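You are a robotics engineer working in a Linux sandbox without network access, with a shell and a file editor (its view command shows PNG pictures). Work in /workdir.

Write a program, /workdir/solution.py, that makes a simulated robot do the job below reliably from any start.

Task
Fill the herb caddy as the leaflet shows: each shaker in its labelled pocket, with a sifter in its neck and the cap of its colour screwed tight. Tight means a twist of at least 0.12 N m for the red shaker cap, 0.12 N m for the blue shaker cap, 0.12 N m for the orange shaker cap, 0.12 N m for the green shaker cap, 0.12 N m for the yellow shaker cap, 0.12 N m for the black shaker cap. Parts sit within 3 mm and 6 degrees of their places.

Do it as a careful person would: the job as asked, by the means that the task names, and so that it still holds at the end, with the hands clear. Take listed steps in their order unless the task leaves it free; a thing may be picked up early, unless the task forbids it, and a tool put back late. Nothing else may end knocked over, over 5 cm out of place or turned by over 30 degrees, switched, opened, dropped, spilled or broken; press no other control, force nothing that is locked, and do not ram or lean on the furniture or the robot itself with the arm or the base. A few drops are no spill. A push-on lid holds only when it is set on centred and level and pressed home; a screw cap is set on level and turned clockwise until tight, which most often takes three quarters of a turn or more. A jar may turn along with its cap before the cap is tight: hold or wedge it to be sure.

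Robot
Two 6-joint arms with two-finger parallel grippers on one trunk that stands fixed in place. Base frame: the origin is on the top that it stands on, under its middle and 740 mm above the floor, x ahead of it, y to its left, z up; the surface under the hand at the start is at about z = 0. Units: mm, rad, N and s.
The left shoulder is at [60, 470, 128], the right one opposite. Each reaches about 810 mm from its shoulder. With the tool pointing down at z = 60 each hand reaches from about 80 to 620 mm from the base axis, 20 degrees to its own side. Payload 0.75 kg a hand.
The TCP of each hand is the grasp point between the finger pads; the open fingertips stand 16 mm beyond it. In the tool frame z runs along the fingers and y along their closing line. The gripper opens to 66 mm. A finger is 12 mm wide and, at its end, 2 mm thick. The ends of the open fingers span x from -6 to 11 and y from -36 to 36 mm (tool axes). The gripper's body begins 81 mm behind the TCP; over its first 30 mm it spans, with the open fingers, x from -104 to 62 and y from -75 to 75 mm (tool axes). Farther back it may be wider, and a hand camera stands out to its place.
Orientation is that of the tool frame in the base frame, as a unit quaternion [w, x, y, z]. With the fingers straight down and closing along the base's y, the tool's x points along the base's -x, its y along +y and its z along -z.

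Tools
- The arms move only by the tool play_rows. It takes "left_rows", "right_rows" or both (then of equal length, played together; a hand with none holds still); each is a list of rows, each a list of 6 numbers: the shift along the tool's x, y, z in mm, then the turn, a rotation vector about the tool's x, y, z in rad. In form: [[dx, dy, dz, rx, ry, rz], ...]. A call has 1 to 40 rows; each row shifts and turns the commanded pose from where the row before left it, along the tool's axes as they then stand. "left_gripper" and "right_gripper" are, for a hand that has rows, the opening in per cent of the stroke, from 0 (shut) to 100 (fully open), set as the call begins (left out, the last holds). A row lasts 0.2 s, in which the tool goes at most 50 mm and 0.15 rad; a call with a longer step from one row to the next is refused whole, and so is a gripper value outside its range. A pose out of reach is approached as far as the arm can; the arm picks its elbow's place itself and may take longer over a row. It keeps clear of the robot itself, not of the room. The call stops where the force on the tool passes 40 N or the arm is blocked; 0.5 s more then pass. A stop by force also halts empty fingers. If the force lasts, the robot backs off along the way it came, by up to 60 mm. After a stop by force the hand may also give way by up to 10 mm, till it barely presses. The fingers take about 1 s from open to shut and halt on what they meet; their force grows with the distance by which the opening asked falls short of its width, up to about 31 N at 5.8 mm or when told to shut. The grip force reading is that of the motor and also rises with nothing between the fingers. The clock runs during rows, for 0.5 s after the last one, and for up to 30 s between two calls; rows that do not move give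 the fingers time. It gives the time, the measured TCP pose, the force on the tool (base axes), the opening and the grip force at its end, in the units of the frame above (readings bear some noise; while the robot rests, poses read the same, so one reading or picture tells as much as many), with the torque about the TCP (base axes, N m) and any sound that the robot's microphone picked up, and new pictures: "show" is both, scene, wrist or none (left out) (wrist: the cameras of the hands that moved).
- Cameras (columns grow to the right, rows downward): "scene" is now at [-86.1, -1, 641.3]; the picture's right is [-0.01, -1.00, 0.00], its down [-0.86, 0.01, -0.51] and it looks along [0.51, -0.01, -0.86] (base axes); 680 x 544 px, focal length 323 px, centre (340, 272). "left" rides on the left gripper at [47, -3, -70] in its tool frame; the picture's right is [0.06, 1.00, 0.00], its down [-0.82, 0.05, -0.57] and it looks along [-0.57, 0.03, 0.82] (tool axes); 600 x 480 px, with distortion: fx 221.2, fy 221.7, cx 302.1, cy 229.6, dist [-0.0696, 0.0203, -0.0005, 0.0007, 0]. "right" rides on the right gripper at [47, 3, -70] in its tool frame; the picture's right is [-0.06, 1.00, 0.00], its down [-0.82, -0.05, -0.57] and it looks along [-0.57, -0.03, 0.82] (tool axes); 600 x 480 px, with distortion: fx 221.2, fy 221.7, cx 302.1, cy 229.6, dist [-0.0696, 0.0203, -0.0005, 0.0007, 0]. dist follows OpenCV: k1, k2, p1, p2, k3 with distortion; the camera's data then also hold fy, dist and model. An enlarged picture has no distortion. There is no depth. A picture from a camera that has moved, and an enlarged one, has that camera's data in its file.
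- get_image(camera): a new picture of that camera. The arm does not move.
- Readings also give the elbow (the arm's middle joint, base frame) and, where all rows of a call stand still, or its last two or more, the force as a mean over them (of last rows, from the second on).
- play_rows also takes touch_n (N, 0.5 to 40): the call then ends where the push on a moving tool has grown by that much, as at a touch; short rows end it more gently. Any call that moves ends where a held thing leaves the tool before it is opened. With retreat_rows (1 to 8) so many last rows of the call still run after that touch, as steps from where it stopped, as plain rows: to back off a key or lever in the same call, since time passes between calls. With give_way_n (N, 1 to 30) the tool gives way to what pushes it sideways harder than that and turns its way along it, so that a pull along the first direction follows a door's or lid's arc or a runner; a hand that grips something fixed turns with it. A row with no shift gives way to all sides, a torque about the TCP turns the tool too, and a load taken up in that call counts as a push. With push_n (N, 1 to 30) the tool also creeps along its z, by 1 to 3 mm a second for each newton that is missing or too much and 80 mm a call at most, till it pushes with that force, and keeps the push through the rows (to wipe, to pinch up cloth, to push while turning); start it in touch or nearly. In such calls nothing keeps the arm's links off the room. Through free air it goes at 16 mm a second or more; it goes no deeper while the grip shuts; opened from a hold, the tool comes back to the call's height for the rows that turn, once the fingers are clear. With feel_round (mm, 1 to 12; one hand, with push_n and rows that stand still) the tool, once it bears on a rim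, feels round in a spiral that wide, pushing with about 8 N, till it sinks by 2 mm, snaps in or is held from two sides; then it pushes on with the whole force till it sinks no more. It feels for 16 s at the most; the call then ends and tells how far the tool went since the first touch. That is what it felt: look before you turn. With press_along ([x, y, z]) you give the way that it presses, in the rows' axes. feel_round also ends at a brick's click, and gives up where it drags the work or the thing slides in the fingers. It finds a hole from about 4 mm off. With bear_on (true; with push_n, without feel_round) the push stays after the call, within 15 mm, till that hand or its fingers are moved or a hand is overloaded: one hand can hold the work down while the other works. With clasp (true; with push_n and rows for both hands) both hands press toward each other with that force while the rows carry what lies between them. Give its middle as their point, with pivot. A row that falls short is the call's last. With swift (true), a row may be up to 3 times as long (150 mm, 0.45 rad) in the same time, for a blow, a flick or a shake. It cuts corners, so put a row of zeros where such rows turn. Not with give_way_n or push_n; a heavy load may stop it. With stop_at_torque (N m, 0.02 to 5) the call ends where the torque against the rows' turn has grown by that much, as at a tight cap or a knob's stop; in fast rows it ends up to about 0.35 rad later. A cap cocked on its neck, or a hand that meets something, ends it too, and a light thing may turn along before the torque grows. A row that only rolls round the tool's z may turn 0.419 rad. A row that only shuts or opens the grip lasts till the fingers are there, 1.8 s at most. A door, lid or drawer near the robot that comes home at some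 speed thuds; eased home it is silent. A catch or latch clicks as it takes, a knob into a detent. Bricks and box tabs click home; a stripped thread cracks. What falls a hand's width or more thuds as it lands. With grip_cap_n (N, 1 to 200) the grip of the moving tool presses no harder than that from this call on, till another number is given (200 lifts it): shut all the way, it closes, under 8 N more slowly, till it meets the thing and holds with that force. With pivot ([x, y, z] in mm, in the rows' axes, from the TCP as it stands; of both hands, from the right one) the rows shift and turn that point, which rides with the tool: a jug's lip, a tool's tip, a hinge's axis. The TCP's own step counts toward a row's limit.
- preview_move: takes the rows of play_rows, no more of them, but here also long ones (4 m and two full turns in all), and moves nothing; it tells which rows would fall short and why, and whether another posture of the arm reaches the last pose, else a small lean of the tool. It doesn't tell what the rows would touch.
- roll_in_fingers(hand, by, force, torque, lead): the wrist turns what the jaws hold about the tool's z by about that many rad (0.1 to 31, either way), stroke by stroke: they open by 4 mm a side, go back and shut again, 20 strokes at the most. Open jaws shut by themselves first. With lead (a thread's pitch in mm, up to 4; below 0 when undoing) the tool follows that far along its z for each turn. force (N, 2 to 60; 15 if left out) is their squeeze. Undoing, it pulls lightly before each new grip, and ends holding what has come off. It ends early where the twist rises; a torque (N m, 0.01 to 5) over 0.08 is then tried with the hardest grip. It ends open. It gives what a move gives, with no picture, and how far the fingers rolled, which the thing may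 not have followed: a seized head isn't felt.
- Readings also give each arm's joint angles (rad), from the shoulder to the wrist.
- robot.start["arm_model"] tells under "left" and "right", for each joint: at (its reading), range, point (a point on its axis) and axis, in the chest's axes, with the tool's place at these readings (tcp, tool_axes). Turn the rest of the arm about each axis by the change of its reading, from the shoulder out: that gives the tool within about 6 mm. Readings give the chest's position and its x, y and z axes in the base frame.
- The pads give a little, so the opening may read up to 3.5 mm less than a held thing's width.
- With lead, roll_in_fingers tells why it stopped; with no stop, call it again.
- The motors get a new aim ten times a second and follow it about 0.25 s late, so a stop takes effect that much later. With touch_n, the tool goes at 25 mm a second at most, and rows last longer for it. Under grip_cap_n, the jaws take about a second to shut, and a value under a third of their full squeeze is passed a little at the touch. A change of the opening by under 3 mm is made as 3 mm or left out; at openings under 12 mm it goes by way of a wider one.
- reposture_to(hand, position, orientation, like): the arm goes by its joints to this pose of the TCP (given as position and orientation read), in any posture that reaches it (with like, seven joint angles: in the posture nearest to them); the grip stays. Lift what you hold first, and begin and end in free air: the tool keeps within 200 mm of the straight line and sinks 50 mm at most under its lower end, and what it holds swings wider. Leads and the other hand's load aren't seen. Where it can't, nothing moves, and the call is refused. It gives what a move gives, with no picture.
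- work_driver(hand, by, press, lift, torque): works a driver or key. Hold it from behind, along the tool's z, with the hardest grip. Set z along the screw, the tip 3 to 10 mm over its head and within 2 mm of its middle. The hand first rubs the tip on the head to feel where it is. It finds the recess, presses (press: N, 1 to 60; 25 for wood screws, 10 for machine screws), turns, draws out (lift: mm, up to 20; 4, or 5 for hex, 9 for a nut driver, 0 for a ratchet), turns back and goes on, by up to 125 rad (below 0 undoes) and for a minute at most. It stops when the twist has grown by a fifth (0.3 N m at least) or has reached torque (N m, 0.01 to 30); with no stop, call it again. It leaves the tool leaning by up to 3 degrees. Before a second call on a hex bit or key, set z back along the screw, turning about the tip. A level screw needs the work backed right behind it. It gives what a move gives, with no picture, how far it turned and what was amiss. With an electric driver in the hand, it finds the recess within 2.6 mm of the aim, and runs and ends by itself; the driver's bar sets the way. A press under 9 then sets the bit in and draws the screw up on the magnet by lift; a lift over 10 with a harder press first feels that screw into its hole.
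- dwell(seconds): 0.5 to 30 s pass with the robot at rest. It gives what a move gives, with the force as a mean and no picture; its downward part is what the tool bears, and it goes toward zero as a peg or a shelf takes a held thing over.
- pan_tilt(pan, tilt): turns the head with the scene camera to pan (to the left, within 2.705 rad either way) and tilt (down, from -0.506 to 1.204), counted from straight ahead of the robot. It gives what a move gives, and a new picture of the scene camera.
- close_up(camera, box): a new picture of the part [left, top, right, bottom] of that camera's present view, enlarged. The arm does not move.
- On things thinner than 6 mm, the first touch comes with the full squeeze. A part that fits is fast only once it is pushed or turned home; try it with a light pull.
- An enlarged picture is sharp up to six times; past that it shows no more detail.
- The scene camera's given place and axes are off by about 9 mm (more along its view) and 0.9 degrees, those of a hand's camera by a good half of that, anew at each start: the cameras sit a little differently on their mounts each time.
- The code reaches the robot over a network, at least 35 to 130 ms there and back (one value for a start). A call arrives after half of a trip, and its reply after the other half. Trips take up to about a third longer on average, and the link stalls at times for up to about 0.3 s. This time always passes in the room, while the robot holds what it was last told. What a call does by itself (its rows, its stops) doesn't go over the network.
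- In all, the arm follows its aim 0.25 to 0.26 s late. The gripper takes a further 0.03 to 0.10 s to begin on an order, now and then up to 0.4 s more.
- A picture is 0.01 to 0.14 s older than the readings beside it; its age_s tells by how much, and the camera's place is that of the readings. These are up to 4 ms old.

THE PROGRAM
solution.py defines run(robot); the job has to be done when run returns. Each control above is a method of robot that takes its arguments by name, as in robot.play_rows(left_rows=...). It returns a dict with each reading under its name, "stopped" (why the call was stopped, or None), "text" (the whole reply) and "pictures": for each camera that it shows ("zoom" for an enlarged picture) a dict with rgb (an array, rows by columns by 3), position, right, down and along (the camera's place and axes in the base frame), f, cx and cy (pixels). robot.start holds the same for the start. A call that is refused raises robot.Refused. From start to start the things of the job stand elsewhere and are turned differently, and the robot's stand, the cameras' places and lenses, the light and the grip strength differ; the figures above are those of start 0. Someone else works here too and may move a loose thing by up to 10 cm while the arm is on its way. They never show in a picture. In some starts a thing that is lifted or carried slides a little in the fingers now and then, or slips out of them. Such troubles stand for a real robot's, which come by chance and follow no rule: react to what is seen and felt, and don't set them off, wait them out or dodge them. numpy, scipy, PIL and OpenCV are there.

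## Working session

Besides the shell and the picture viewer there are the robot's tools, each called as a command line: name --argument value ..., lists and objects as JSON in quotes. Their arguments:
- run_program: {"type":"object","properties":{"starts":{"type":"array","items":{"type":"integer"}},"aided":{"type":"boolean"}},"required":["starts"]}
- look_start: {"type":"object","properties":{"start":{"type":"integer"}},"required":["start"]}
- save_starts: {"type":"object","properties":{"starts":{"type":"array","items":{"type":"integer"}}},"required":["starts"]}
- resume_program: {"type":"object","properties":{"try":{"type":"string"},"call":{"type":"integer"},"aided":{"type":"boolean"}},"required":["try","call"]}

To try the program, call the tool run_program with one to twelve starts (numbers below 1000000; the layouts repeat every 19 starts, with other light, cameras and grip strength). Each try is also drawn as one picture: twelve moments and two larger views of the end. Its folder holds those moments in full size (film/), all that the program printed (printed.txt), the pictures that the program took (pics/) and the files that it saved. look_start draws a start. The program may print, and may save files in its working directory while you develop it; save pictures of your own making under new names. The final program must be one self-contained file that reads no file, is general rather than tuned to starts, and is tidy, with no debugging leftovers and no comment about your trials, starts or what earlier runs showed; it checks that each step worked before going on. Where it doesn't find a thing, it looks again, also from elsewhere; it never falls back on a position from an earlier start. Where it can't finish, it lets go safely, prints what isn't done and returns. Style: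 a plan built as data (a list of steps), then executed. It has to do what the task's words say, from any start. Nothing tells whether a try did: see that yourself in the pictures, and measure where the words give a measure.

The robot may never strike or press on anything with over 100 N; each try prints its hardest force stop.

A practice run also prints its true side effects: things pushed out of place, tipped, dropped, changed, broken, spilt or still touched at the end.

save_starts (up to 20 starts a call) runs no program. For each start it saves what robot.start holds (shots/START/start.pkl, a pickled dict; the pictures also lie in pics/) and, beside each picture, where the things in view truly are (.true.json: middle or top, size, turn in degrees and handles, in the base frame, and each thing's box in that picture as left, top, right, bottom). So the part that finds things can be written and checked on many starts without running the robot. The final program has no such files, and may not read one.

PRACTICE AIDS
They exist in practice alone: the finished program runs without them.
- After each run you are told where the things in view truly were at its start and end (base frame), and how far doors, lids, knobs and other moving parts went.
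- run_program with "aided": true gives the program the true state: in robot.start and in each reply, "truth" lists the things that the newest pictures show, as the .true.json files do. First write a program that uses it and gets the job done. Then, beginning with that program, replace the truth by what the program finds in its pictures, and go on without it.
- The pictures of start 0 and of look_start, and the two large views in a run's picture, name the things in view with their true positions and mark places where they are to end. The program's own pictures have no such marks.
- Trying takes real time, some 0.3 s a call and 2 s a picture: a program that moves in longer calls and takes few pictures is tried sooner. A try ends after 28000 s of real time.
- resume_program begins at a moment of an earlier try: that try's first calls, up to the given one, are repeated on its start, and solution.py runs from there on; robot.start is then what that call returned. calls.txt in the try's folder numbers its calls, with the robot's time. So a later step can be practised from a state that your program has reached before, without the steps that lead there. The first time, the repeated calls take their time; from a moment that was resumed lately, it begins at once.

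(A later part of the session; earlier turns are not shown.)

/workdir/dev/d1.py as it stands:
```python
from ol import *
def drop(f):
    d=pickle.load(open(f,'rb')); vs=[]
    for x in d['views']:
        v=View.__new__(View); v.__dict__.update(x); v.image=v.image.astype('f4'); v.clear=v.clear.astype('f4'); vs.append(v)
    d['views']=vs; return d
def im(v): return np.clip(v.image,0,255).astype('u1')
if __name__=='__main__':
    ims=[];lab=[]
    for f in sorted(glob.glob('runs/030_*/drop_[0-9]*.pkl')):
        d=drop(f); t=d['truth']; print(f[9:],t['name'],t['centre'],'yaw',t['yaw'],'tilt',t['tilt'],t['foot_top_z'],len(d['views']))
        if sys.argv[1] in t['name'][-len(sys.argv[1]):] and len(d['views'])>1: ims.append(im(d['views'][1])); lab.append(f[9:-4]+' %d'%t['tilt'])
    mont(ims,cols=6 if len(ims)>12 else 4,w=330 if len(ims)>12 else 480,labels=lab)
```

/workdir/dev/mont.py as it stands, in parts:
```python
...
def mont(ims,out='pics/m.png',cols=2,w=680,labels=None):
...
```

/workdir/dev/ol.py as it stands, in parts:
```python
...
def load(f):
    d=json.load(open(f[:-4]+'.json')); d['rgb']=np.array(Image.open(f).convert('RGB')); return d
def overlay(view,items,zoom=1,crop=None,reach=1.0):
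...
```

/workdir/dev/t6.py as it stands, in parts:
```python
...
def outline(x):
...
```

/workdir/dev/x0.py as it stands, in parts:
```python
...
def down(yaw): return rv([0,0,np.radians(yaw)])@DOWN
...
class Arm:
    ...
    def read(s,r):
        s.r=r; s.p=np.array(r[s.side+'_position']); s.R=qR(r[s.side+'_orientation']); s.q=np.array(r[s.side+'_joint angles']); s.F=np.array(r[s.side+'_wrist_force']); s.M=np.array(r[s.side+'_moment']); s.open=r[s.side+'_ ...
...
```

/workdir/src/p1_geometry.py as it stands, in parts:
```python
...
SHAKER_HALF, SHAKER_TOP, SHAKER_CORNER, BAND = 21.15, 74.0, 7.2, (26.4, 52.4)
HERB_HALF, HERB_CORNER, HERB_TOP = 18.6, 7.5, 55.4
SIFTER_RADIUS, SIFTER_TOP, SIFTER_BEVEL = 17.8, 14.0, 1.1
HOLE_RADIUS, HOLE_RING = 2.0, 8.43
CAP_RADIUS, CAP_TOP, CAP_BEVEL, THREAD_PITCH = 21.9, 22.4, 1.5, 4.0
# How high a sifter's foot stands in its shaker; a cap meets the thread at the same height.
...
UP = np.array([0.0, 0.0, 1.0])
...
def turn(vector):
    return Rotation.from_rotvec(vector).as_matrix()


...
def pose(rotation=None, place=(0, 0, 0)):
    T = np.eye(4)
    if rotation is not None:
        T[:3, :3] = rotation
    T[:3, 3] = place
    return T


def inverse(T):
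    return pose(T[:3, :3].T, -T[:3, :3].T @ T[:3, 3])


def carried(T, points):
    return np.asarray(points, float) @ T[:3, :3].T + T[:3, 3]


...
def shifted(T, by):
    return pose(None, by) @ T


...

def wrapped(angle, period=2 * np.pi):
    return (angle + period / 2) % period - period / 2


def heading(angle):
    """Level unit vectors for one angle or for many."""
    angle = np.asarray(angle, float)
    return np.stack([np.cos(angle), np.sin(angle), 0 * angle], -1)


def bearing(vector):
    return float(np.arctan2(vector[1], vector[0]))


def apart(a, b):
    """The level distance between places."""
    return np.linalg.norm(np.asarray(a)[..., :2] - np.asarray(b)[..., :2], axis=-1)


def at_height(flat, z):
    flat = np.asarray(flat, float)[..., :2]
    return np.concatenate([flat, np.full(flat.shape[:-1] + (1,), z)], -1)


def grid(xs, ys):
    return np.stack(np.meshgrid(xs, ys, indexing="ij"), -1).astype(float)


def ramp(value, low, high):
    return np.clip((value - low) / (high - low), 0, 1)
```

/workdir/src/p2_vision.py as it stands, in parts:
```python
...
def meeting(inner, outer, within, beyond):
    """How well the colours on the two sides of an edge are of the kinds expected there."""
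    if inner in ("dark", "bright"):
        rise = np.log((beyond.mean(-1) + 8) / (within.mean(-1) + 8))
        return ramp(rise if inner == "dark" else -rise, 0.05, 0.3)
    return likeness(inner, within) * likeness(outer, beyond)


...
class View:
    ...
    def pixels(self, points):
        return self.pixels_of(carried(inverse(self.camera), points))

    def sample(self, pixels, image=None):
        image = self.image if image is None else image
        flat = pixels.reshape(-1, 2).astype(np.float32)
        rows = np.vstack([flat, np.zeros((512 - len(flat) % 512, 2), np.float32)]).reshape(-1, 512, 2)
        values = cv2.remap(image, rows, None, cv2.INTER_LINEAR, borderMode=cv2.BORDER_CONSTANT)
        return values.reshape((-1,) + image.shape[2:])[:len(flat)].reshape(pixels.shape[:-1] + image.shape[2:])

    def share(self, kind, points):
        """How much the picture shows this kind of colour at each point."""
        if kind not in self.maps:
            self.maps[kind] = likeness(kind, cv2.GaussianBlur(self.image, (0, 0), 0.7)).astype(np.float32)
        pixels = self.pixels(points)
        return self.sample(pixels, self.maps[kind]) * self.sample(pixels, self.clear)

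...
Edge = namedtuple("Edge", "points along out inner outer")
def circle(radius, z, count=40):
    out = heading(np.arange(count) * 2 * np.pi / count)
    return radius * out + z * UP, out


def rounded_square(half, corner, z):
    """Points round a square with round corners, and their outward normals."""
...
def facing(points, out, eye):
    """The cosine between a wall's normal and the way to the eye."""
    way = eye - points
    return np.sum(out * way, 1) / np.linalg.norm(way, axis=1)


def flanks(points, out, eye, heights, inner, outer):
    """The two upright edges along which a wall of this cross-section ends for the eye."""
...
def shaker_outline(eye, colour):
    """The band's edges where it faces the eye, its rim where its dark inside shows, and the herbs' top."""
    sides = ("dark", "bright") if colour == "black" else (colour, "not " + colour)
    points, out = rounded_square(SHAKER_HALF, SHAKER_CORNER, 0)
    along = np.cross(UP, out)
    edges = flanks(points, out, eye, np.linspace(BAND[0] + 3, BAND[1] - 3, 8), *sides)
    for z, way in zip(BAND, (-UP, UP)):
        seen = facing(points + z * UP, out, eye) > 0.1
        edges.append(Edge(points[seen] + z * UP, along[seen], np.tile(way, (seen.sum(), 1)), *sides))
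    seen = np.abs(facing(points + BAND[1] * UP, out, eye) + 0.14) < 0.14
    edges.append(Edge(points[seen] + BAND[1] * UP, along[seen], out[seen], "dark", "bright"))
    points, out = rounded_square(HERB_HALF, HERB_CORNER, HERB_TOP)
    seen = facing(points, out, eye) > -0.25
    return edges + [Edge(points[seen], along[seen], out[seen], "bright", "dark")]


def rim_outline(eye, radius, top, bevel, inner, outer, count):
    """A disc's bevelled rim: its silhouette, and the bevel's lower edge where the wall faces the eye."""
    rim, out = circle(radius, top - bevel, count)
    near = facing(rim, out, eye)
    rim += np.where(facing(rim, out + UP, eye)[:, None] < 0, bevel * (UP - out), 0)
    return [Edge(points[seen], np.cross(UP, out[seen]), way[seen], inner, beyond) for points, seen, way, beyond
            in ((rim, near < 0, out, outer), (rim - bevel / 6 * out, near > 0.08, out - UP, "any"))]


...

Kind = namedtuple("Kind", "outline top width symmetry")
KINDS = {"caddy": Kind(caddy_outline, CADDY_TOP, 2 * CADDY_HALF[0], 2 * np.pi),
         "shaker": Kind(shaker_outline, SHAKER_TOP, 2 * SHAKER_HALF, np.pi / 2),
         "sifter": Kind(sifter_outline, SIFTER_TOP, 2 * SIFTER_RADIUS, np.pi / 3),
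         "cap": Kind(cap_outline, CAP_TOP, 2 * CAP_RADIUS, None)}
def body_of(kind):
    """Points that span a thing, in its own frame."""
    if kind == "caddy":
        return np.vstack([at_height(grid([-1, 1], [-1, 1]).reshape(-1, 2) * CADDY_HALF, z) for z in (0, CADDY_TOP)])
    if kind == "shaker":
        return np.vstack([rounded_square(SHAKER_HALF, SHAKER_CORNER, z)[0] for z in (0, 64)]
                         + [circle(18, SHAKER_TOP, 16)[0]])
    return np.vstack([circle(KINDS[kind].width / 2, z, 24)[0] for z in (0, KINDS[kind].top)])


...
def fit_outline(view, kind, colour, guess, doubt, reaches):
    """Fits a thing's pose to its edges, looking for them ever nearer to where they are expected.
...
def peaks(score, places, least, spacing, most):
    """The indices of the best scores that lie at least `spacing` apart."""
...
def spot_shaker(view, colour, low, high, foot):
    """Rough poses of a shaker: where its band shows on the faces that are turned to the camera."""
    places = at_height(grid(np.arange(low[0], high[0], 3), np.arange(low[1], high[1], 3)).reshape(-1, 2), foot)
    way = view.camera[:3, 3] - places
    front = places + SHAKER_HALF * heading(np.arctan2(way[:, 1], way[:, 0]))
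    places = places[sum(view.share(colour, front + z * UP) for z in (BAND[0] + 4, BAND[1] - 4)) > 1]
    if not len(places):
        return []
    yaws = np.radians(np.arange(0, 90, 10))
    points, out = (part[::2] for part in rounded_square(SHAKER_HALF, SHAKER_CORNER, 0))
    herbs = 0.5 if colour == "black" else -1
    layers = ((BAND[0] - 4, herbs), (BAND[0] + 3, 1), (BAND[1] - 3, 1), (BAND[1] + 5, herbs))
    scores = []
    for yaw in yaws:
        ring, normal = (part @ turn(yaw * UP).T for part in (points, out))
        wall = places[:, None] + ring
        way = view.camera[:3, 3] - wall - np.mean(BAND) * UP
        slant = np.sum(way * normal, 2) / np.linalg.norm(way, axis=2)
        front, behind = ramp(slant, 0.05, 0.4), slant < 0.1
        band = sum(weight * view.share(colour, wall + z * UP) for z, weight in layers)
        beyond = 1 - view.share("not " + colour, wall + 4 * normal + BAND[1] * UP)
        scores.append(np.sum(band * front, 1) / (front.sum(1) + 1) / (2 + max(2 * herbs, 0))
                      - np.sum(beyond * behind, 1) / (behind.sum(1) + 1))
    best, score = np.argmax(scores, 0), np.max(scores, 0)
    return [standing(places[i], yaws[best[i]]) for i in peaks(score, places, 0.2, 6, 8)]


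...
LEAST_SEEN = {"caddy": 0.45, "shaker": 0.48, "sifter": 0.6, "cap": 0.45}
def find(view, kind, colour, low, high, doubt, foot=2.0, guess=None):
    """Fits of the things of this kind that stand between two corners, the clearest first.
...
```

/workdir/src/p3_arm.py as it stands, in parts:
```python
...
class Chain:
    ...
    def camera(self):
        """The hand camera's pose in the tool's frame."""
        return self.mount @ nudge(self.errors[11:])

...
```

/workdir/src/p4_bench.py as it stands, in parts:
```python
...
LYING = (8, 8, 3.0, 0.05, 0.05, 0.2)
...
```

View /workdir/pics/m.png

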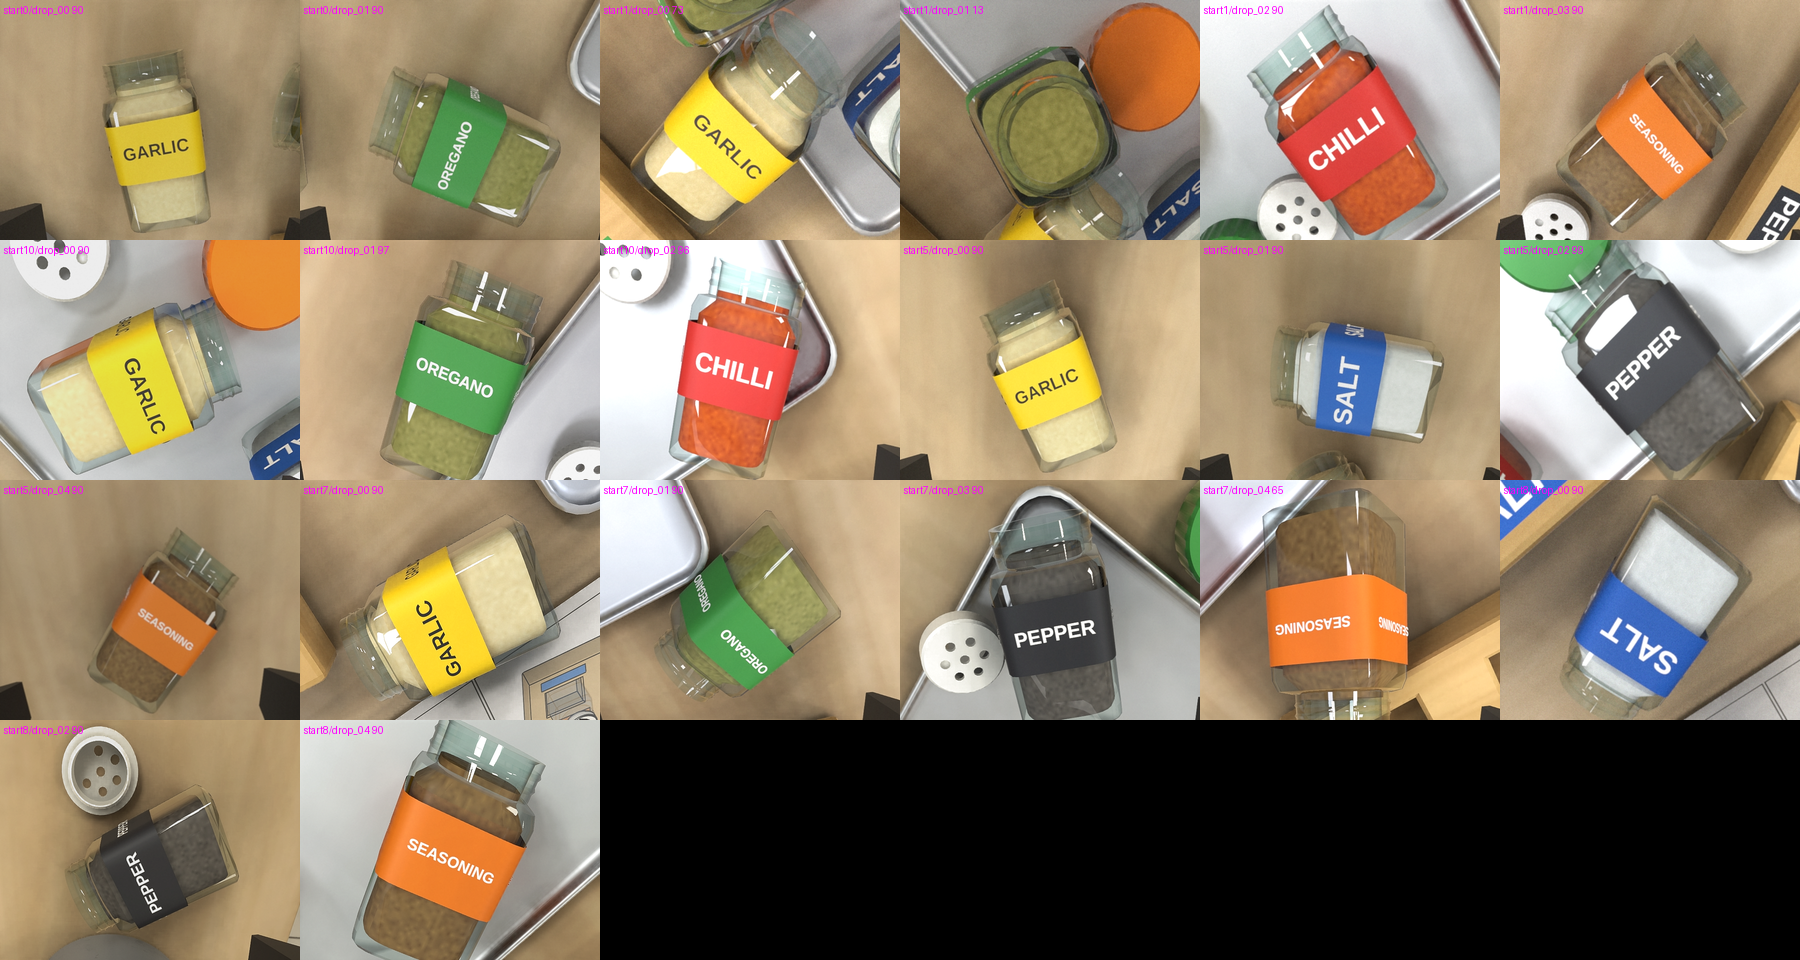

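```bash
cd /workdir && cp -r src /tmp/src_ctx_a && python3 - <<'P'
import re
p='src/p1_geometry.py'; s=open(p).read()
s=s.replace("HERB_HALF, HERB_CORNER, HERB_TOP = 18.6, 7.5, 55.4","HERB_HALF, HERB_CORNER, HERB_FOOT, HERB_TOP = 18.6, 7.5, 4.5, 55.4")
s=s.replace('''def wrapped(angle''','''def slant_of(T):
    """How far a thing is from upright; pi when it is upside down."""
    return float(np.arccos(np.clip(T[2, 2], -1, 1)))


def about(point, rotation):
    """The motion that turns things round a point."""
    return pose(rotation, point - rotation @ point)


def wrapped(angle''')
open(p,'w').write(s)
p='src/p2_vision.py'; s=open(p).read()
s=s.replace('''    """The band's edges where it faces the eye, its rim where its dark inside shows, and the herbs' top."""''','''    """The band's edges where it faces the eye, and the herbs: their top from above, their foot from the side."""''')
s=s.replace('''    seen = np.abs(facing(points + BAND[1] * UP, out, eye) + 0.14) < 0.14
''','''    if eye[2] - HERB_TOP < 0.6 * np.hypot(*eye[:2]):
        points = rounded_square(HERB_HALF, HERB_CORNER, HERB_FOOT)[0]
        seen = facing(points, out, eye) * np.sign(eye[2] - HERB_FOOT) > 0.1
        sides = ("dark", "bright") if colour == "black" else ("any", "any")
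        return [*edges, *flanks(points, out, eye, np.linspace(HERB_FOOT + 3, BAND[0] - 3, 6), *sides),
                Edge(points[seen], along[seen], np.tile(-UP, (seen.sum(), 1)), *sides)]
    seen = np.abs(facing(points + BAND[1] * UP, out, eye) + 0.14) < 0.14
''')
s+='''

# ------------------------------------------------------------------ things that have fallen over

SLANTS = {"shaker": (20, 45, 70, 90, 110), "sifter": (25, 90, 155, 180), "cap": (25, 90, 155, 180)}


def middle_of(kind, T):
    return carried(T, KINDS[kind].top / 2 * UP)


def resting(kind, rotation, place, floor=0.0):
    """The pose of a thing, so turned, with its middle over a place and its lowest point on a floor."""
    T = pose(rotation)
    return pose(rotation, at_height(place - middle_of(kind, T), floor - carried(T, body_of(kind))[:, 2].min()))


def agreement(view, kind, colour, T, shifts):
    """How well the picture shows a thing's outline at this pose, for each of some shifts."""
    scores = []
    for edge in KINDS[kind].outline(carried(inverse(T), view.camera[:3, 3]), colour):
        within, beyond = (view.pixels(carried(T, edge.points + side * edge.out) + shifts[:, None]) for side in (-2, 2))
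        if len(edge.points):
            within, beyond, clear = view.sample(within), view.sample(beyond), view.sample(within, view.clear)
            jump = ramp(np.linalg.norm(within - beyond, axis=2), 10, 40)
            scores.append(clear * jump * meeting(edge.inner, edge.outer, within, beyond))
    return np.hstack(scores).mean(1)


def right_way_round(view, T):
    """A lying shaker's pose, or that pose turned end for end: its herbs reach on from the band to its foot."""
    def unlikeness(T):
        inside = grid((-6, 0, 6), (-6, 0, 6)).reshape(-1, 2)
        eye = carried(inverse(T), view.camera[:3, 3])
        front = 10 * heading(bearing(eye))
        near, far = (np.median(view.sample(view.pixels(carried(T, at_height(inside, z) + front))), 0) for z in (21, 11))
        return np.linalg.norm(near - far)

    return min(T, T @ about(np.mean(BAND) * UP, turn([np.pi, 0, 0])), key=unlikeness)


def find_fallen(view, kind, colour, low, high, doubt):
    """Fits of things of this kind that lie or lean between two corners, the clearest first."""
    places = at_height(grid(np.arange(low[0], high[0], 3), np.arange(low[1], high[1], 3)), KINDS[kind].top / 2)
    blots = cv2.blur(view.share(colour or "white", places), (9, 9))
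    shifts = at_height(grid(*[np.arange(-15, 16, 3)] * 2).reshape(-1, 2), 0)
    roughs = []
    for i in peaks(blots, places, 0.4, 30, 4):
        for slant in np.radians(SLANTS[kind]):
            for yaw in np.radians(np.arange(0, 360, 15)):
                T = resting(kind, turn(yaw * UP) @ turn([0, slant, 0]), places.reshape(-1, 3)[i], 2.0)
                score = agreement(view, kind, colour, T, shifts)
                roughs.append((score.max(), shifted(T, shifts[score.argmax()])))
    roughs = [T for _, T in sorted(roughs, key=lambda pair: -pair[0])[:16]]
    fits = [fit_outline(view, kind, colour, T, doubt, (4, 3, 2, 1.5, 1.2, 0.8)) for T in roughs]
    return sorted((fit for fit in fits if fit.seen >= LEAST_SEEN[kind] and fit.count >= 20), key=clarity, reverse=True)
'''
open(p,'w').write(s)
P
cat > dev/d3.py <<'P'
from d1 import *
COL={'garlic':'yellow','oregano':'green','chilli':'red','seasoning':'orange','salt':'blue','pepper':'black'}
FREE=(8,8,8,.25,.25,.25)
def job(f):
    d=drop(f); t=d['truth']; c=COL[t['name'].split()[0]]; p=d['place']; out=[]; ims=[]
    for k,v in enumerate(d['views']):
        t0=time.time(); fs=find_fallen(v,'shaker',c,p[:2]-40,p[:2]+40,FREE)
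        if not fs: out.append('NONE'); ims.append(im(v)); continue
        T=fs[0].pose; T2=right_way_round(v,T) if slant_of(T)>.9 else T
        out.append('%s sl%3.0f hd%4.0f s%.2f n%3d %s'%(np.round(middle_of('shaker',T)-p).astype(int),np.degrees(slant_of(T)),np.degrees(bearing(T[:3,2])),fs[0].seen,fs[0].count,'' if T2 is T else 'FLIP'))
        ims.append(overlay(v,[('shaker',c,T)],crop=1.3))
    return f[9:-4]+' %s %d %.1fs| '%(c[:3],t['tilt'],time.time()-t0)+' | '.join(out),ims
if __name__=='__main__':
    from multiprocessing import Pool
    fs=[f for f in sorted(glob.glob('runs/030_*/drop_[0-9]*.pkl')) if pickle.load(open(f,'rb'))['truth']['name'].endswith('shaker')]
    R=Pool(2).map(job,fs)
    for r in R: print(r[0])
    mont([r[1][int(sys.argv[1])] for r in R],cols=5,w=380,labels=[r[0][:16] for r in R])
P
OMP_NUM_THREADS=1 python3 dev/d3.py 1
```

```text
start0/drop_00 yel 90 1.0s| [ 3 -1  0] sl 89 hd 110 s0.93 n 76  | [ 3 -1  0] sl 89 hd 110 s0.91 n 75  | [ 2 -2 -1] sl 89 hd 110 s0.87 n 98  | [ 2 -2  0] sl 90 hd 110 s0.87 n100 
start0/drop_01 gre 90 1.0s| [ 2 -2  0] sl 89 hd-178 s0.79 n 91  | [ 2 -2  0] sl 90 hd-177 s0.83 n 95  | [-3 -2 -1] sl 90 hd   3 s0.85 n 70 FLIP | [-3 -2  0] sl 90 hd   3 s0.84 n 69 FLIP
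start1/drop_00 yel 73 0.7s| [-5  2  2] sl 72 hd  98 s0.82 n 67 FLIP | [-4  5  0] sl107 hd -81 s0.82 n 75 FLIP | [-5  0 -3] sl 73 hd  97 s0.73 n 64 FLIP | [-5  0 -3] sl 73 hd  97 s0.82 n 68 
start1/drop_01 gre 13 0.0s| NONE | NONE | NONE | NONE
start1/drop_02 red 90 1.0s| [-3 -4 -2] sl 90 hd  87 s0.88 n 83 FLIP | [-3 -4  0] sl 90 hd  87 s0.89 n 84 FLIP | [-4  1 -1] sl 89 hd -92 s0.77 n 75  | [-3  1 -1] sl 89 hd -93 s0.85 n 92 
start1/drop_03 ora 90 0.6s| [-1  5  0] sl 90 hd-113 s0.80 n 75 FLIP | [-3  1  2] sl 88 hd  67 s0.94 n 77  | [-2  4 -1] sl 89 hd-113 s0.80 n 66 FLIP | [-2  1  1] sl 88 hd  67 s0.91 n 73 
start10/drop_00 yel 90 0.6s| NONE | [ 1 -2  1] sl 89 hd  77 s0.88 n101  | [6 0 0] sl 89 hd  77 s0.94 n 77  | [6 0 0] sl 89 hd  77 s0.91 n 75 
start10/drop_01 gre 97 1.1s| [1 0 2] sl 93 hd 107 s0.90 n 74  | [1 1 3] sl 92 hd 107 s0.94 n 72  | [0 4 0] sl 95 hd 106 s0.85 n 95  | [0 4 0] sl 95 hd 106 s0.91 n102 
start10/drop_02 red 96 0.6s| [-1 -2 -2] sl 95 hd-136 s0.87 n 71  | [-1 -3 -1] sl 95 hd-136 s0.93 n 76  | [ 0 -2 -1] sl 96 hd-136 s0.85 n 96  | [ 0 -2 -1] sl 96 hd-136 s0.90 n102 
start5/drop_00 yel 90 0.7s| [-2  2  2] sl 88 hd 121 s0.90 n 74  | [-1  1  1] sl 89 hd 122 s0.90 n 74  | [-2  0  1] sl 88 hd 121 s0.87 n 71  | [-2  0  0] sl 88 hd 121 s0.89 n 73 
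start5/drop_01 blu 90 0.7s| [ 0  0 -1] sl 90 hd 180 s0.92 n106  | [0 0 0] sl 90 hd 180 s0.91 n105  | [0 0 0] sl 89 hd 180 s0.93 n 95  | [0 0 0] sl 90 hd 180 s0.92 n 94 
start5/drop_02 bla 99 1.2s| [-5 -2 -1] sl 95 hd -90 s0.62 n 51  | [-7 -3  4] sl 93 hd -91 s0.51 n 44  | [-5 -2  0] sl 73 hd  88 s0.51 n 42 FLIP | [-5 -1 -1] sl 96 hd -90 s0.62 n 46 
start5/drop_04 ora 90 0.6s| [-9 -1  1] sl 90 hd  49 s0.87 n 71 FLIP | [-6  1  2] sl 88 hd-131 s0.87 n 71  | [-7  2  1] sl 87 hd-131 s0.88 n 72  | [-7  2  1] sl 88 hd-131 s0.90 n 74 
start7/drop_00 yel 90 0.6s| [1 2 1] sl 89 hd -99 s0.93 n107  | [1 2 1] sl 89 hd-100 s0.96 n110  | [2 2 1] sl 89 hd-100 s0.95 n 78  | [1 2 1] sl 90 hd-100 s0.95 n 78 
start7/drop_01 gre 90 0.7s| [ 1  0 -1] sl 90 hd  16 s0.83 n 96  | [1 0 0] sl 90 hd  16 s0.91 n105  | [ 2  0 -1] sl 89 hd  17 s0.96 n 79  | [2 0 0] sl 90 hd  17 s0.94 n 77 
start7/drop_03 bla 90 1.7s| [ 1 -4  8] sl 84 hd-135 s0.72 n 59  | [ 2 -1  3] sl 87 hd-134 s0.67 n 50  | [4 0 0] sl 89 hd-135 s0.77 n 88  | [4 0 0] sl 88 hd-135 s0.75 n 86 
start7/drop_04 ora 65 0.7s| [ 2  2 -1] sl 65 hd  52 s0.83 n 93  | [ 4  1 -2] sl 66 hd  54 s0.64 n 74  | [ 5  3 -5] sl109 hd-118 s0.62 n 55 FLIP | [  1   0 -13] sl 79 hd  53 s0.60 n 67 
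start8/drop_00 blu 90 0.7s| [ 3  0 -3] sl 90 hd -72 s0.88 n 83  | [ 3  1 -2] sl 90 hd -72 s0.93 n 87  | [ 3  1 -1] sl 91 hd -73 s0.93 n 76  | [2 1 0] sl 91 hd -73 s0.91 n 75 
start8/drop_02 bla 90 1.2s| [ 1  4 -1] sl 89 hd  32 s0.87 n100  | [1 3 0] sl 90 hd  32 s0.81 n 93  | [-2  1  8] sl 95 hd  31 s0.63 n 59  | [-2  2  7] sl 95 hd  32 s0.67 n 63 
start8/drop_04 ora 90 0.7s| [-1 -2  1] sl 86 hd-158 s0.89 n 73  | [ 0 -1  0] sl 88 hd-158 s0.95 n 70  | [ 0  0 -2] sl 89 hd-158 s0.93 n107  | [ 0 -1 -1] sl 89 hd-158 s0.96 n110 
```

```bash
cd /workdir && python3 - <<'P'
p='src/p2_vision.py'; s=open(p).read()
a=s.index('def right_way_round'); b=s.index('def find_fallen')
s=s[:a]+'''def right_way_round(view, T):
    """A lying shaker's pose, or that pose turned end for end: its herbs reach on from the band to its foot."""
    front = heading(bearing(carried(inverse(T), view.camera[:3, 3])))

    def colours(offsets):
        spots = grid(np.arange(-12, 13, 2), np.mean(BAND) + np.asarray(offsets)).reshape(-1, 2)
        points = carried(T, 16 * front + spots[:, :1] * np.cross(UP, front) + spots[:, 1:] * UP)
        return np.log(view.sample(view.pixels(points)) + 10)

    herbs = np.median(colours([-21, -19, -17, 17]), 0)
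    foot, neck = (np.mean(ramp(-np.linalg.norm(colours(side * np.arange(25, 33)) - herbs, axis=1), -0.4, -0.1))
                  for side in (-1, 1))
    print('%.2f %.2f'%(foot,neck),end='; ')
    return T if foot > neck else T @ about(np.mean(BAND) * UP, turn([np.pi, 0, 0]))


'''+s[b:]
s=s.replace("herbs = np.median(colours([-21, -19, -17, 17]), 0)","herbs = np.median(colours([-18, -16, 16, 18]), 0)")
open(p,'w').write(s)
P
sed -i 's/R=Pool(2).map(job,fs)/R=[(job(f),print(f[9:]))[0] for f in fs]/; s/for r in R: print(r\[0\])//' dev/d3.py
OMP_NUM_THREADS=1 python3 dev/d3.py 1
```

```text
0.78 0.09; 0.86 0.12; 0.79 0.24; 0.96 0.05; start0/drop_00.pkl
0.96 0.45; 0.98 0.51; 0.44 0.90; 0.45 0.89; start0/drop_01.pkl
0.80 0.09; 0.13 0.85; 0.76 0.11; 0.79 0.12; start1/drop_00.pkl
start1/drop_01.pkl
0.05 0.96; 0.09 0.94; 0.91 0.00; 0.89 0.00; start1/drop_02.pkl
0.37 0.48; 0.52 0.28; 0.29 0.49; 0.48 0.20; start1/drop_03.pkl
0.69 0.02; 0.63 0.15; 0.58 0.09; start10/drop_00.pkl
0.70 0.39; 0.73 0.29; 0.66 0.27; 0.78 0.41; start10/drop_01.pkl
0.71 0.00; 0.66 0.00; 0.65 0.00; 0.62 0.00; start10/drop_02.pkl
0.90 0.04; 0.93 0.06; 0.86 0.00; 0.92 0.00; start5/drop_00.pkl
0.99 0.01; 1.00 0.02; 0.94 0.09; 0.98 0.15; start5/drop_01.pkl
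0.97 0.31; 0.90 0.21; 0.20 0.89; 0.96 0.16; start5/drop_02.pkl
0.26 0.98; 0.97 0.24; 0.95 0.08; 0.97 0.07; start5/drop_04.pkl
0.94 0.02; 0.99 0.00; 0.80 0.00; 0.88 0.00; start7/drop_00.pkl
0.40 0.48; 0.58 0.57; 0.72 0.57; 0.85 0.59; start7/drop_01.pkl
0.91 0.27; 0.88 0.26; 0.89 0.15; 0.95 0.14; start7/drop_03.pkl
0.75 0.31; 0.68 0.33; 0.66 0.78; 0.88 0.59; start7/drop_04.pkl
0.92 0.00; 1.00 0.04; 0.97 0.01; 0.94 0.01; start8/drop_00.pkl
0.69 0.02; 0.75 0.09; 0.68 0.00; 0.73 0.01; start8/drop_02.pkl
0.98 0.02; 0.98 0.06; 0.92 0.00; 0.91 0.00; start8/drop_04.pkl
```

```bash
cd /workdir && cat > dev/d4.py <<'P'
from d3 import *
import os
if not os.path.exists('/tmp/fallen.pkl'):
    L=[]
    for f in sorted(glob.glob('runs/030_*/drop_[0-9]*.pkl')):
        d=drop(f); t=d['truth']
        if not t['name'].endswith('shaker'): continue
        c=COL[t['name'].split()[0]]; p=d['place']; Ts=[]
        for k,v in enumerate(d['views']):
            fs=find_fallen(v,'shaker',c,p[:2]-40,p[:2]+40,FREE); Ts.append(fs[0].pose if fs else None)
        L.append((f,c,Ts))
    pickle.dump(L,open('/tmp/fallen.pkl','wb'))
L=pickle.load(open('/tmp/fallen.pkl','rb'))
HD=[110,-177,98,None,-92,67,77,107,-136,121,180,-90,-131,-99,16,-135,52,-72,32,-158]
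S=[]
for (f,c,Ts),h in zip(L,HD):
    if h is None: continue
    for v,T in zip(drop(f)['views'],Ts):
        if T is None: continue
        if abs(wrapped(bearing(T[:3,2])-np.radians(h)))>1.5: T=T@about(np.mean(BAND)*UP,turn([np.pi,0,0]))
        front=heading(bearing(carried(inverse(T),v.camera[:3,3])))
        spots=grid(np.arange(-12,13,2),np.mean(BAND)+np.arange(-40,41)); pts=carried(T,16*front+spots[...,:1]*np.cross(UP,front)+spots[...,1:]*UP)
        S.append((f[9:-4]+c,np.log(v.sample(v.pixels(pts))+10)))
for ref in ([-18,-16,16,18],[-19,-18,-17,-16]):
  for zs in (range(25,33),range(24,31),range(26,34)):
    for cw in (0,2,4):
      for tol in (.25,.4):
        m=[]
        for n,I in S:
            def sc(side):
                r=np.array(ref)*(-side) if len(ref)==4 and ref[-1]<0 else np.array(ref)
                h=np.median(I[:,40+r].reshape(-1,3),0); d=I[:,40+side*np.array(zs)]-h; ch=d-d.mean(-1,keepdims=True)
                return np.mean(ramp(-np.linalg.norm(d+cw*ch,axis=-1),-tol,-tol/4))
            m.append(sc(-1)-sc(1))
        o=np.argsort(m); print(ref[-1],zs,cw,tol,np.array(m)[o[:4]],S[o[0]][0])
P
OMP_NUM_THREADS=1 python3 dev/d4.py
```

```text
18 range(25, 33) 0 0.25 [-0.03 -0.02  0.1   0.11] start7/drop_01green
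18 range(25, 33) 0 0.4 [-0.07  0.01  0.11  0.13] start7/drop_01green
18 range(25, 33) 2 0.25 [0.02 0.03 0.05 0.06] start1/drop_00yellow
18 range(25, 33) 2 0.4 [0.13 0.18 0.21 0.27] start0/drop_00yellow
18 range(25, 33) 4 0.25 [-0.05  0.    0.    0.01] start7/drop_04orange
18 range(25, 33) 4 0.4 [0.02 0.05 0.05 0.06] start1/drop_00yellow
18 range(24, 31) 0 0.25 [-0.07 -0.05 -0.02  0.01] start7/drop_01green
18 range(24, 31) 0 0.4 [-0.12 -0.    0.04  0.06] start7/drop_01green
18 range(24, 31) 2 0.25 [-0.02  0.02  0.02  0.04] start0/drop_00yellow
18 range(24, 31) 2 0.4 [0.02 0.14 0.18 0.22] start0/drop_00yellow
18 range(24, 31) 4 0.25 [-0.07 -0.04 -0.01  0.  ] start7/drop_04orange
18 range(24, 31) 4 0.4 [-0.07  0.02  0.04  0.06] start0/drop_00yellow
18 range(26, 34) 0 0.25 [0.   0.02 0.13 0.13] start7/drop_01green
18 range(26, 34) 0 0.4 [-0.04  0.04  0.11  0.17] start7/drop_01green
18 range(26, 34) 2 0.25 [0.02 0.02 0.05 0.06] start1/drop_00yellow
18 range(26, 34) 2 0.4 [0.19 0.19 0.2  0.3 ] start0/drop_00yellow
18 range(26, 34) 4 0.25 [-0.02  0.    0.    0.01] start7/drop_04orange
18 range(26, 34) 4 0.4 [0.02 0.04 0.07 0.11] start1/drop_00yellow
-16 range(25, 33) 0 0.25 [-0.06  0.01  0.03  0.04] start1/drop_00yellow
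-16 range(25, 33) 0 0.4 [0.02 0.12 0.15 0.19] start10/drop_02red
-16 range(25, 33) 2 0.25 [-0.08 -0.06 -0.04 -0.02] start1/drop_00yellow
-16 range(25, 33) 2 0.4 [-0.12 -0.1   0.01  0.01] start1/drop_00yellow
-16 range(25, 33) 4 0.25 [-0.06 -0.06 -0.05 -0.04] start1/drop_00yellow
-16 range(25, 33) 4 0.4 [-0.12 -0.1  -0.08 -0.04] start7/drop_04orange
-16 range(24, 31) 0 0.25 [-0.12 -0.03  0.01  0.01] start1/drop_00yellow
-16 range(24, 31) 0 0.4 [0.02 0.11 0.12 0.18] start10/drop_02red
-16 range(24, 31) 2 0.25 [-0.14 -0.11 -0.07 -0.04] start1/drop_00yellow
-16 range(24, 31) 2 0.4 [-0.21 -0.19 -0.05 -0.01] start1/drop_00yellow
-16 range(24, 31) 4 0.25 [-0.11 -0.09 -0.09 -0.06] start1/drop_00yellow
-16 range(24, 31) 4 0.4 [-0.18 -0.16 -0.13 -0.11] start1/drop_00yellow
-16 range(26, 34) 0 0.25 [-0.    0.    0.03  0.11] start1/drop_00yellow
-16 range(26, 34) 0 0.4 [0.   0.1  0.14 0.18] start10/drop_02red
-16 range(26, 34) 2 0.25 [-0.03 -0.03 -0.01 -0.  ] start7/drop_04orange
-16 range(26, 34) 2 0.4 [-0.05 -0.03  0.    0.01] start1/drop_00yellow
-16 range(26, 34) 4 0.25 [-0.05 -0.01 -0.01 -0.  ] start7/drop_04orange
-16 range(26, 34) 4 0.4 [-0.1  -0.04 -0.02 -0.01] start7/drop_04orange
```

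```bash
cd /workdir && python3 - <<'P'
p='src/p1_geometry.py'; s=open(p).read()
s=s.replace("HOLE_RADIUS, HOLE_RING = 2.0, 8.43","HOLE_RADIUS, HOLE_RING, PLATE, PLUG_RADIUS, PLUG_BORE, PLUG_TOP = 2.0, 8.43, 2.0, 14.0, 12.4, 6.0")
s=s.replace("CAP_RADIUS, CAP_TOP, CAP_BEVEL, THREAD_PITCH = 21.9, 22.4, 1.5, 4.0","CAP_RADIUS, CAP_BORE, CAP_TOP, CAP_BEVEL, THREAD_PITCH = 21.9, 19.5, 22.4, 1.5, 4.0")
open(p,'w').write(s)
p='src/p2_vision.py'; s=open(p).read()
a=s.index('    herbs = np.median(colours('); b=s.index('    return T if foot > neck')
s=s[:a]+'''    def herb_share(side):
        change = colours(side * np.arange(26, 34)) - np.median(colours([-18, -16, 16, 18]), 0)
        return np.mean(ramp(-np.linalg.norm(3 * change - 2 * change.mean(1, keepdims=True), axis=1), -0.4, -0.1))

'''+s[b:].replace('foot > neck','herb_share(-1) > herb_share(1)')
a=s.index('def rim_outline'); b=s.index('Kind = namedtuple')
s=s[:a]+'''def ring(radius, z, count, seen, rise, inner, outer):
    """The part of a circle that `seen` picks by its points and normals; `rise` tips its outer side up."""
    points, out = circle(radius, z, count)
    picked = seen(points, out)
    return Edge(points[picked], np.cross(UP, out[picked]), out[picked] + rise * UP, inner, outer)


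def rim_outline(eye, radius, top, bevel, inner, outer, count):
    """A disc's bevelled rim: its silhouette, and the bevel's lower edge where the wall faces the eye."""
    if eye[2] < top:
        return [ring(radius - bevel / 2, top - bevel / 4, count, lambda *wall: facing(*wall, eye) > 0.05, 1, inner, outer)]
    rim, out = circle(radius, top - bevel, count)
    near = facing(rim, out, eye)
    rim += np.where(facing(rim, out + UP, eye)[:, None] < 0, bevel * (UP - out), 0)
    return [Edge(points[seen], np.cross(UP, out[seen]), way[seen], inner, beyond) for points, seen, way, beyond
            in ((rim, near < 0, out, outer), (rim - bevel / 6 * out, near > 0.08, out - UP, "any"))]


def underside_outline(eye, radius, z, count, inner, outer):
    """The silhouette of a disc's lower edge."""
    side = np.sign(eye[2] - z)
    return ring(radius, z, count, lambda *wall: side * facing(*wall, eye) > 0.05, -1, inner, outer)


def mouth_outline(eye, radius, count):
    """The edge between a hollow's shadow and the bright rim round it, if the eye looks into it."""
    return ring(radius, 0, count, lambda points, out: points[:, 2] > eye[2], 0, "dark", "bright")


def sifter_outline(eye, colour=None):
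    points, out = circle(HOLE_RADIUS, SIFTER_TOP - PLATE * (eye[2] < SIFTER_TOP), 10)
    points = (np.vstack([np.zeros(3), circle(HOLE_RING, 0, 6)[0]])[:, None] + points).reshape(-1, 3)
    out = np.tile(out, (7, 1))
    edges = rim_outline(eye, SIFTER_RADIUS, SIFTER_TOP, SIFTER_BEVEL, "white", "any", 32)
    if eye[2] - SIFTER_TOP > 0.4 * np.hypot(*eye[:2]):
        return [Edge(points, np.cross(UP, out), out, "any", "white"), *edges]
    seen = apart(points + (eye - points) * points[:, 2:] / np.maximum(points[:, 2:] - eye[2], 1), np.zeros(2)) < PLUG_BORE - 1
    return [Edge(points[seen], np.cross(UP, out[seen]), out[seen], "any", "white"), *edges,
            underside_outline(eye, SIFTER_RADIUS, PLUG_TOP, 32, "white", "any"),
            underside_outline(eye, PLUG_RADIUS, 0, 32, "white", "any"), mouth_outline(eye, PLUG_BORE, 32)]


def cap_outline(eye, colour):
    sides = (colour, "not " + colour)
    return [*flanks(*circle(CAP_RADIUS, 0, 72), eye, np.linspace(3, CAP_TOP - 4, 6), *sides),
            underside_outline(eye, CAP_RADIUS, 0, 72, *sides), mouth_outline(eye, CAP_BORE, 48),
            *rim_outline(eye, CAP_RADIUS, CAP_TOP, CAP_BEVEL, *sides, 72)]


'''+s[b:]
s=s.replace('''    return np.vstack([circle(KINDS[kind].width / 2, z, 24)[0] for z in (0, KINDS[kind].top)])''','''    if kind == "sifter":
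        return np.vstack([circle(PLUG_RADIUS, 0, 24)[0]] + [circle(SIFTER_RADIUS, z, 24)[0] for z in (PLUG_TOP, SIFTER_TOP)])
    return np.vstack([circle(CAP_RADIUS, z, 24)[0] for z in (0, CAP_TOP)])''')
s=s.replace('''        ring, normal = (part @ turn(yaw * UP).T for part in (points, out))
        wall = places[:, None] + ring''','''        wall, normal = (part @ turn(yaw * UP).T for part in (points, out))
        wall = places[:, None] + wall''')
s=s.replace('''    fits = [fit_outline(view, kind, colour, T, doubt, (4, 3, 2, 1.5, 1.2, 0.8)) for T in roughs]
''','''    if kind == "shaker":
        roughs = [fit_outline(view, kind, colour, T, doubt, (4, 3, 2)).pose for T in roughs]
        roughs = [right_way_round(view, T) if slant_of(T) > 0.9 else T for T in roughs]
    fits = [fit_outline(view, kind, colour, T, doubt, (2.5, 2, 1.5, 1.2, 0.8)) for T in roughs]
''')
s=s.replace('SLANTS = {"shaker": (20, 45, 70, 90, 110), "sifter": (25, 90, 155, 180), "cap": (25, 90, 155, 180)}','SLANTS = {"shaker": (20, 45, 70, 90, 110), "sifter": (0, 25, 90, 155, 180), "cap": (0, 25, 90, 155, 180)}')
open(p,'w').write(s)
P
cat > dev/d5.py <<'P'
from d1 import *
COL={'garlic':'yellow','oregano':'green','chilli':'red','seasoning':'orange','salt':'blue','pepper':'black'}
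FREE=(8,8,8,.25,.25,.25)
def job(f):
    d=drop(f); t=d['truth']; kind='cap' if 'cap' in t['name'] else 'sifter'; c=t['name'].split()[0] if kind=='cap' else None; p=d['place']; out=[]; ims=[]
    for k,v in enumerate(d['views']):
        t0=time.time(); fs=find_fallen(v,kind,c,p[:2]-30,p[:2]+30,FREE)
        u=find(v,kind,c,p[:2]-20,p[:2]+20,LYING); u='u%.2f/%d'%u[0][1:3] if u else ''
        if not fs: out.append('NONE'+u); ims.append(im(v)); continue
        T=fs[0].pose
        out.append('%s sl%3.0f s%.2f/%d %s'%(np.round(middle_of(kind,T)-p).astype(int),np.degrees(slant_of(T)),fs[0].seen,fs[0].count,u))
        ims.append(overlay(v,[(kind,c,T)],crop=1.3))
    return f[14:-4]+' %s %d %.1fs| '%(c or kind,t['tilt'],time.time()-t0)+' | '.join(out),ims
if __name__=='__main__':
    from multiprocessing import Pool
    fs=[f for f in sorted(glob.glob('runs/030_*/drop_[0-9]*.pkl')) if not pickle.load(open(f,'rb'))['truth']['name'].endswith('shaker')]
    R=Pool(2).map(job,fs)
    for r in R: print(r[0])
    mont([r[1][int(sys.argv[1])] for r in R],cols=4,w=440,labels=[r[0][:22] for r in R])
P
OMP_NUM_THREADS=1 python3 dev/d5.py 1
```

```text
0/drop_02 sifter 180 0.6s| [ 0 -1  0] sl179 s0.84/117  | [  1   0 -11] sl  4 s0.86/84  | [-1 -1 -3] sl 23 s0.89/87  | [ 1 -1  3] sl179 s0.87/123 
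1/drop_04 blue 89 0.5s| [-3 -1  2] sl 89 s0.85/110  | [-3 -1  2] sl 89 s0.82/106  | [-2  1 -2] sl 86 s0.50/57  | [-3 -1  2] sl 88 s0.56/73 
10/drop_03 sifter 180 1.1s| [ 0 -3 -2] sl179 s0.81/112  | [ 5 -1 -3] sl 88 s0.66/40  | [ 0 -2  0] sl180 s0.84/120  | [-6  6 -6] sl  5 s0.63/59 
5/drop_03 sifter 10 0.9s| [-9  0  0] sl  9 s0.98/94 u0.88/83 | [-9  0  1] sl 10 s1.00/98 u1.00/92 | [-8  0  1] sl 11 s0.99/99 u0.89/89 | [-8  0  1] sl 10 s1.00/100 u1.00/100
7/drop_02 sifter 180 0.0s| [5 2 1] sl179 s0.86/117  | [4 2 3] sl180 s0.86/118  | NONE | NONE
7/drop_05 sifter 22 1.1s| [ 5  2 -4] sl 20 s0.99/99 u0.77/76 | [ 5  2 -4] sl 20 s0.97/97 u0.91/91 | [ 5  1 -1] sl 24 s0.96/90 u0.83/78 | [3 2 2] sl 23 s0.98/96 u0.91/86
7/drop_06 orange 180 1.2s| [1 2 1] sl178 s0.94/116 u0.89/83 | [1 2 2] sl179 s0.93/114 u0.94/87 | [3 2 1] sl  6 s0.76/78 u0.90/82 | [2 1 3] sl  2 s0.99/89 u0.95/86
8/drop_01 sifter 133 0.4s| [  7  -5 -15] sl 90 s0.60/36  | [  0  -2 -15] sl 18 s0.65/66  | [ 11   2 -24] sl 88 s0.72/43  | [  6   2 -13] sl 84 s0.75/44 
8/drop_03 sifter 180 0.4s| [1 3 0] sl179 s0.88/121  | [1 2 2] sl180 s0.82/113  | [1 3 0] sl179 s0.90/126  | [1 3 1] sl179 s0.89/124 
8/drop_05 orange 158 1.1s| [2 1 4] sl157 s0.87/111  | [3 0 1] sl157 s0.87/111 u0.60/62 | [3 0 1] sl157 s0.82/105  | [3 0 1] sl157 s0.85/109 
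```

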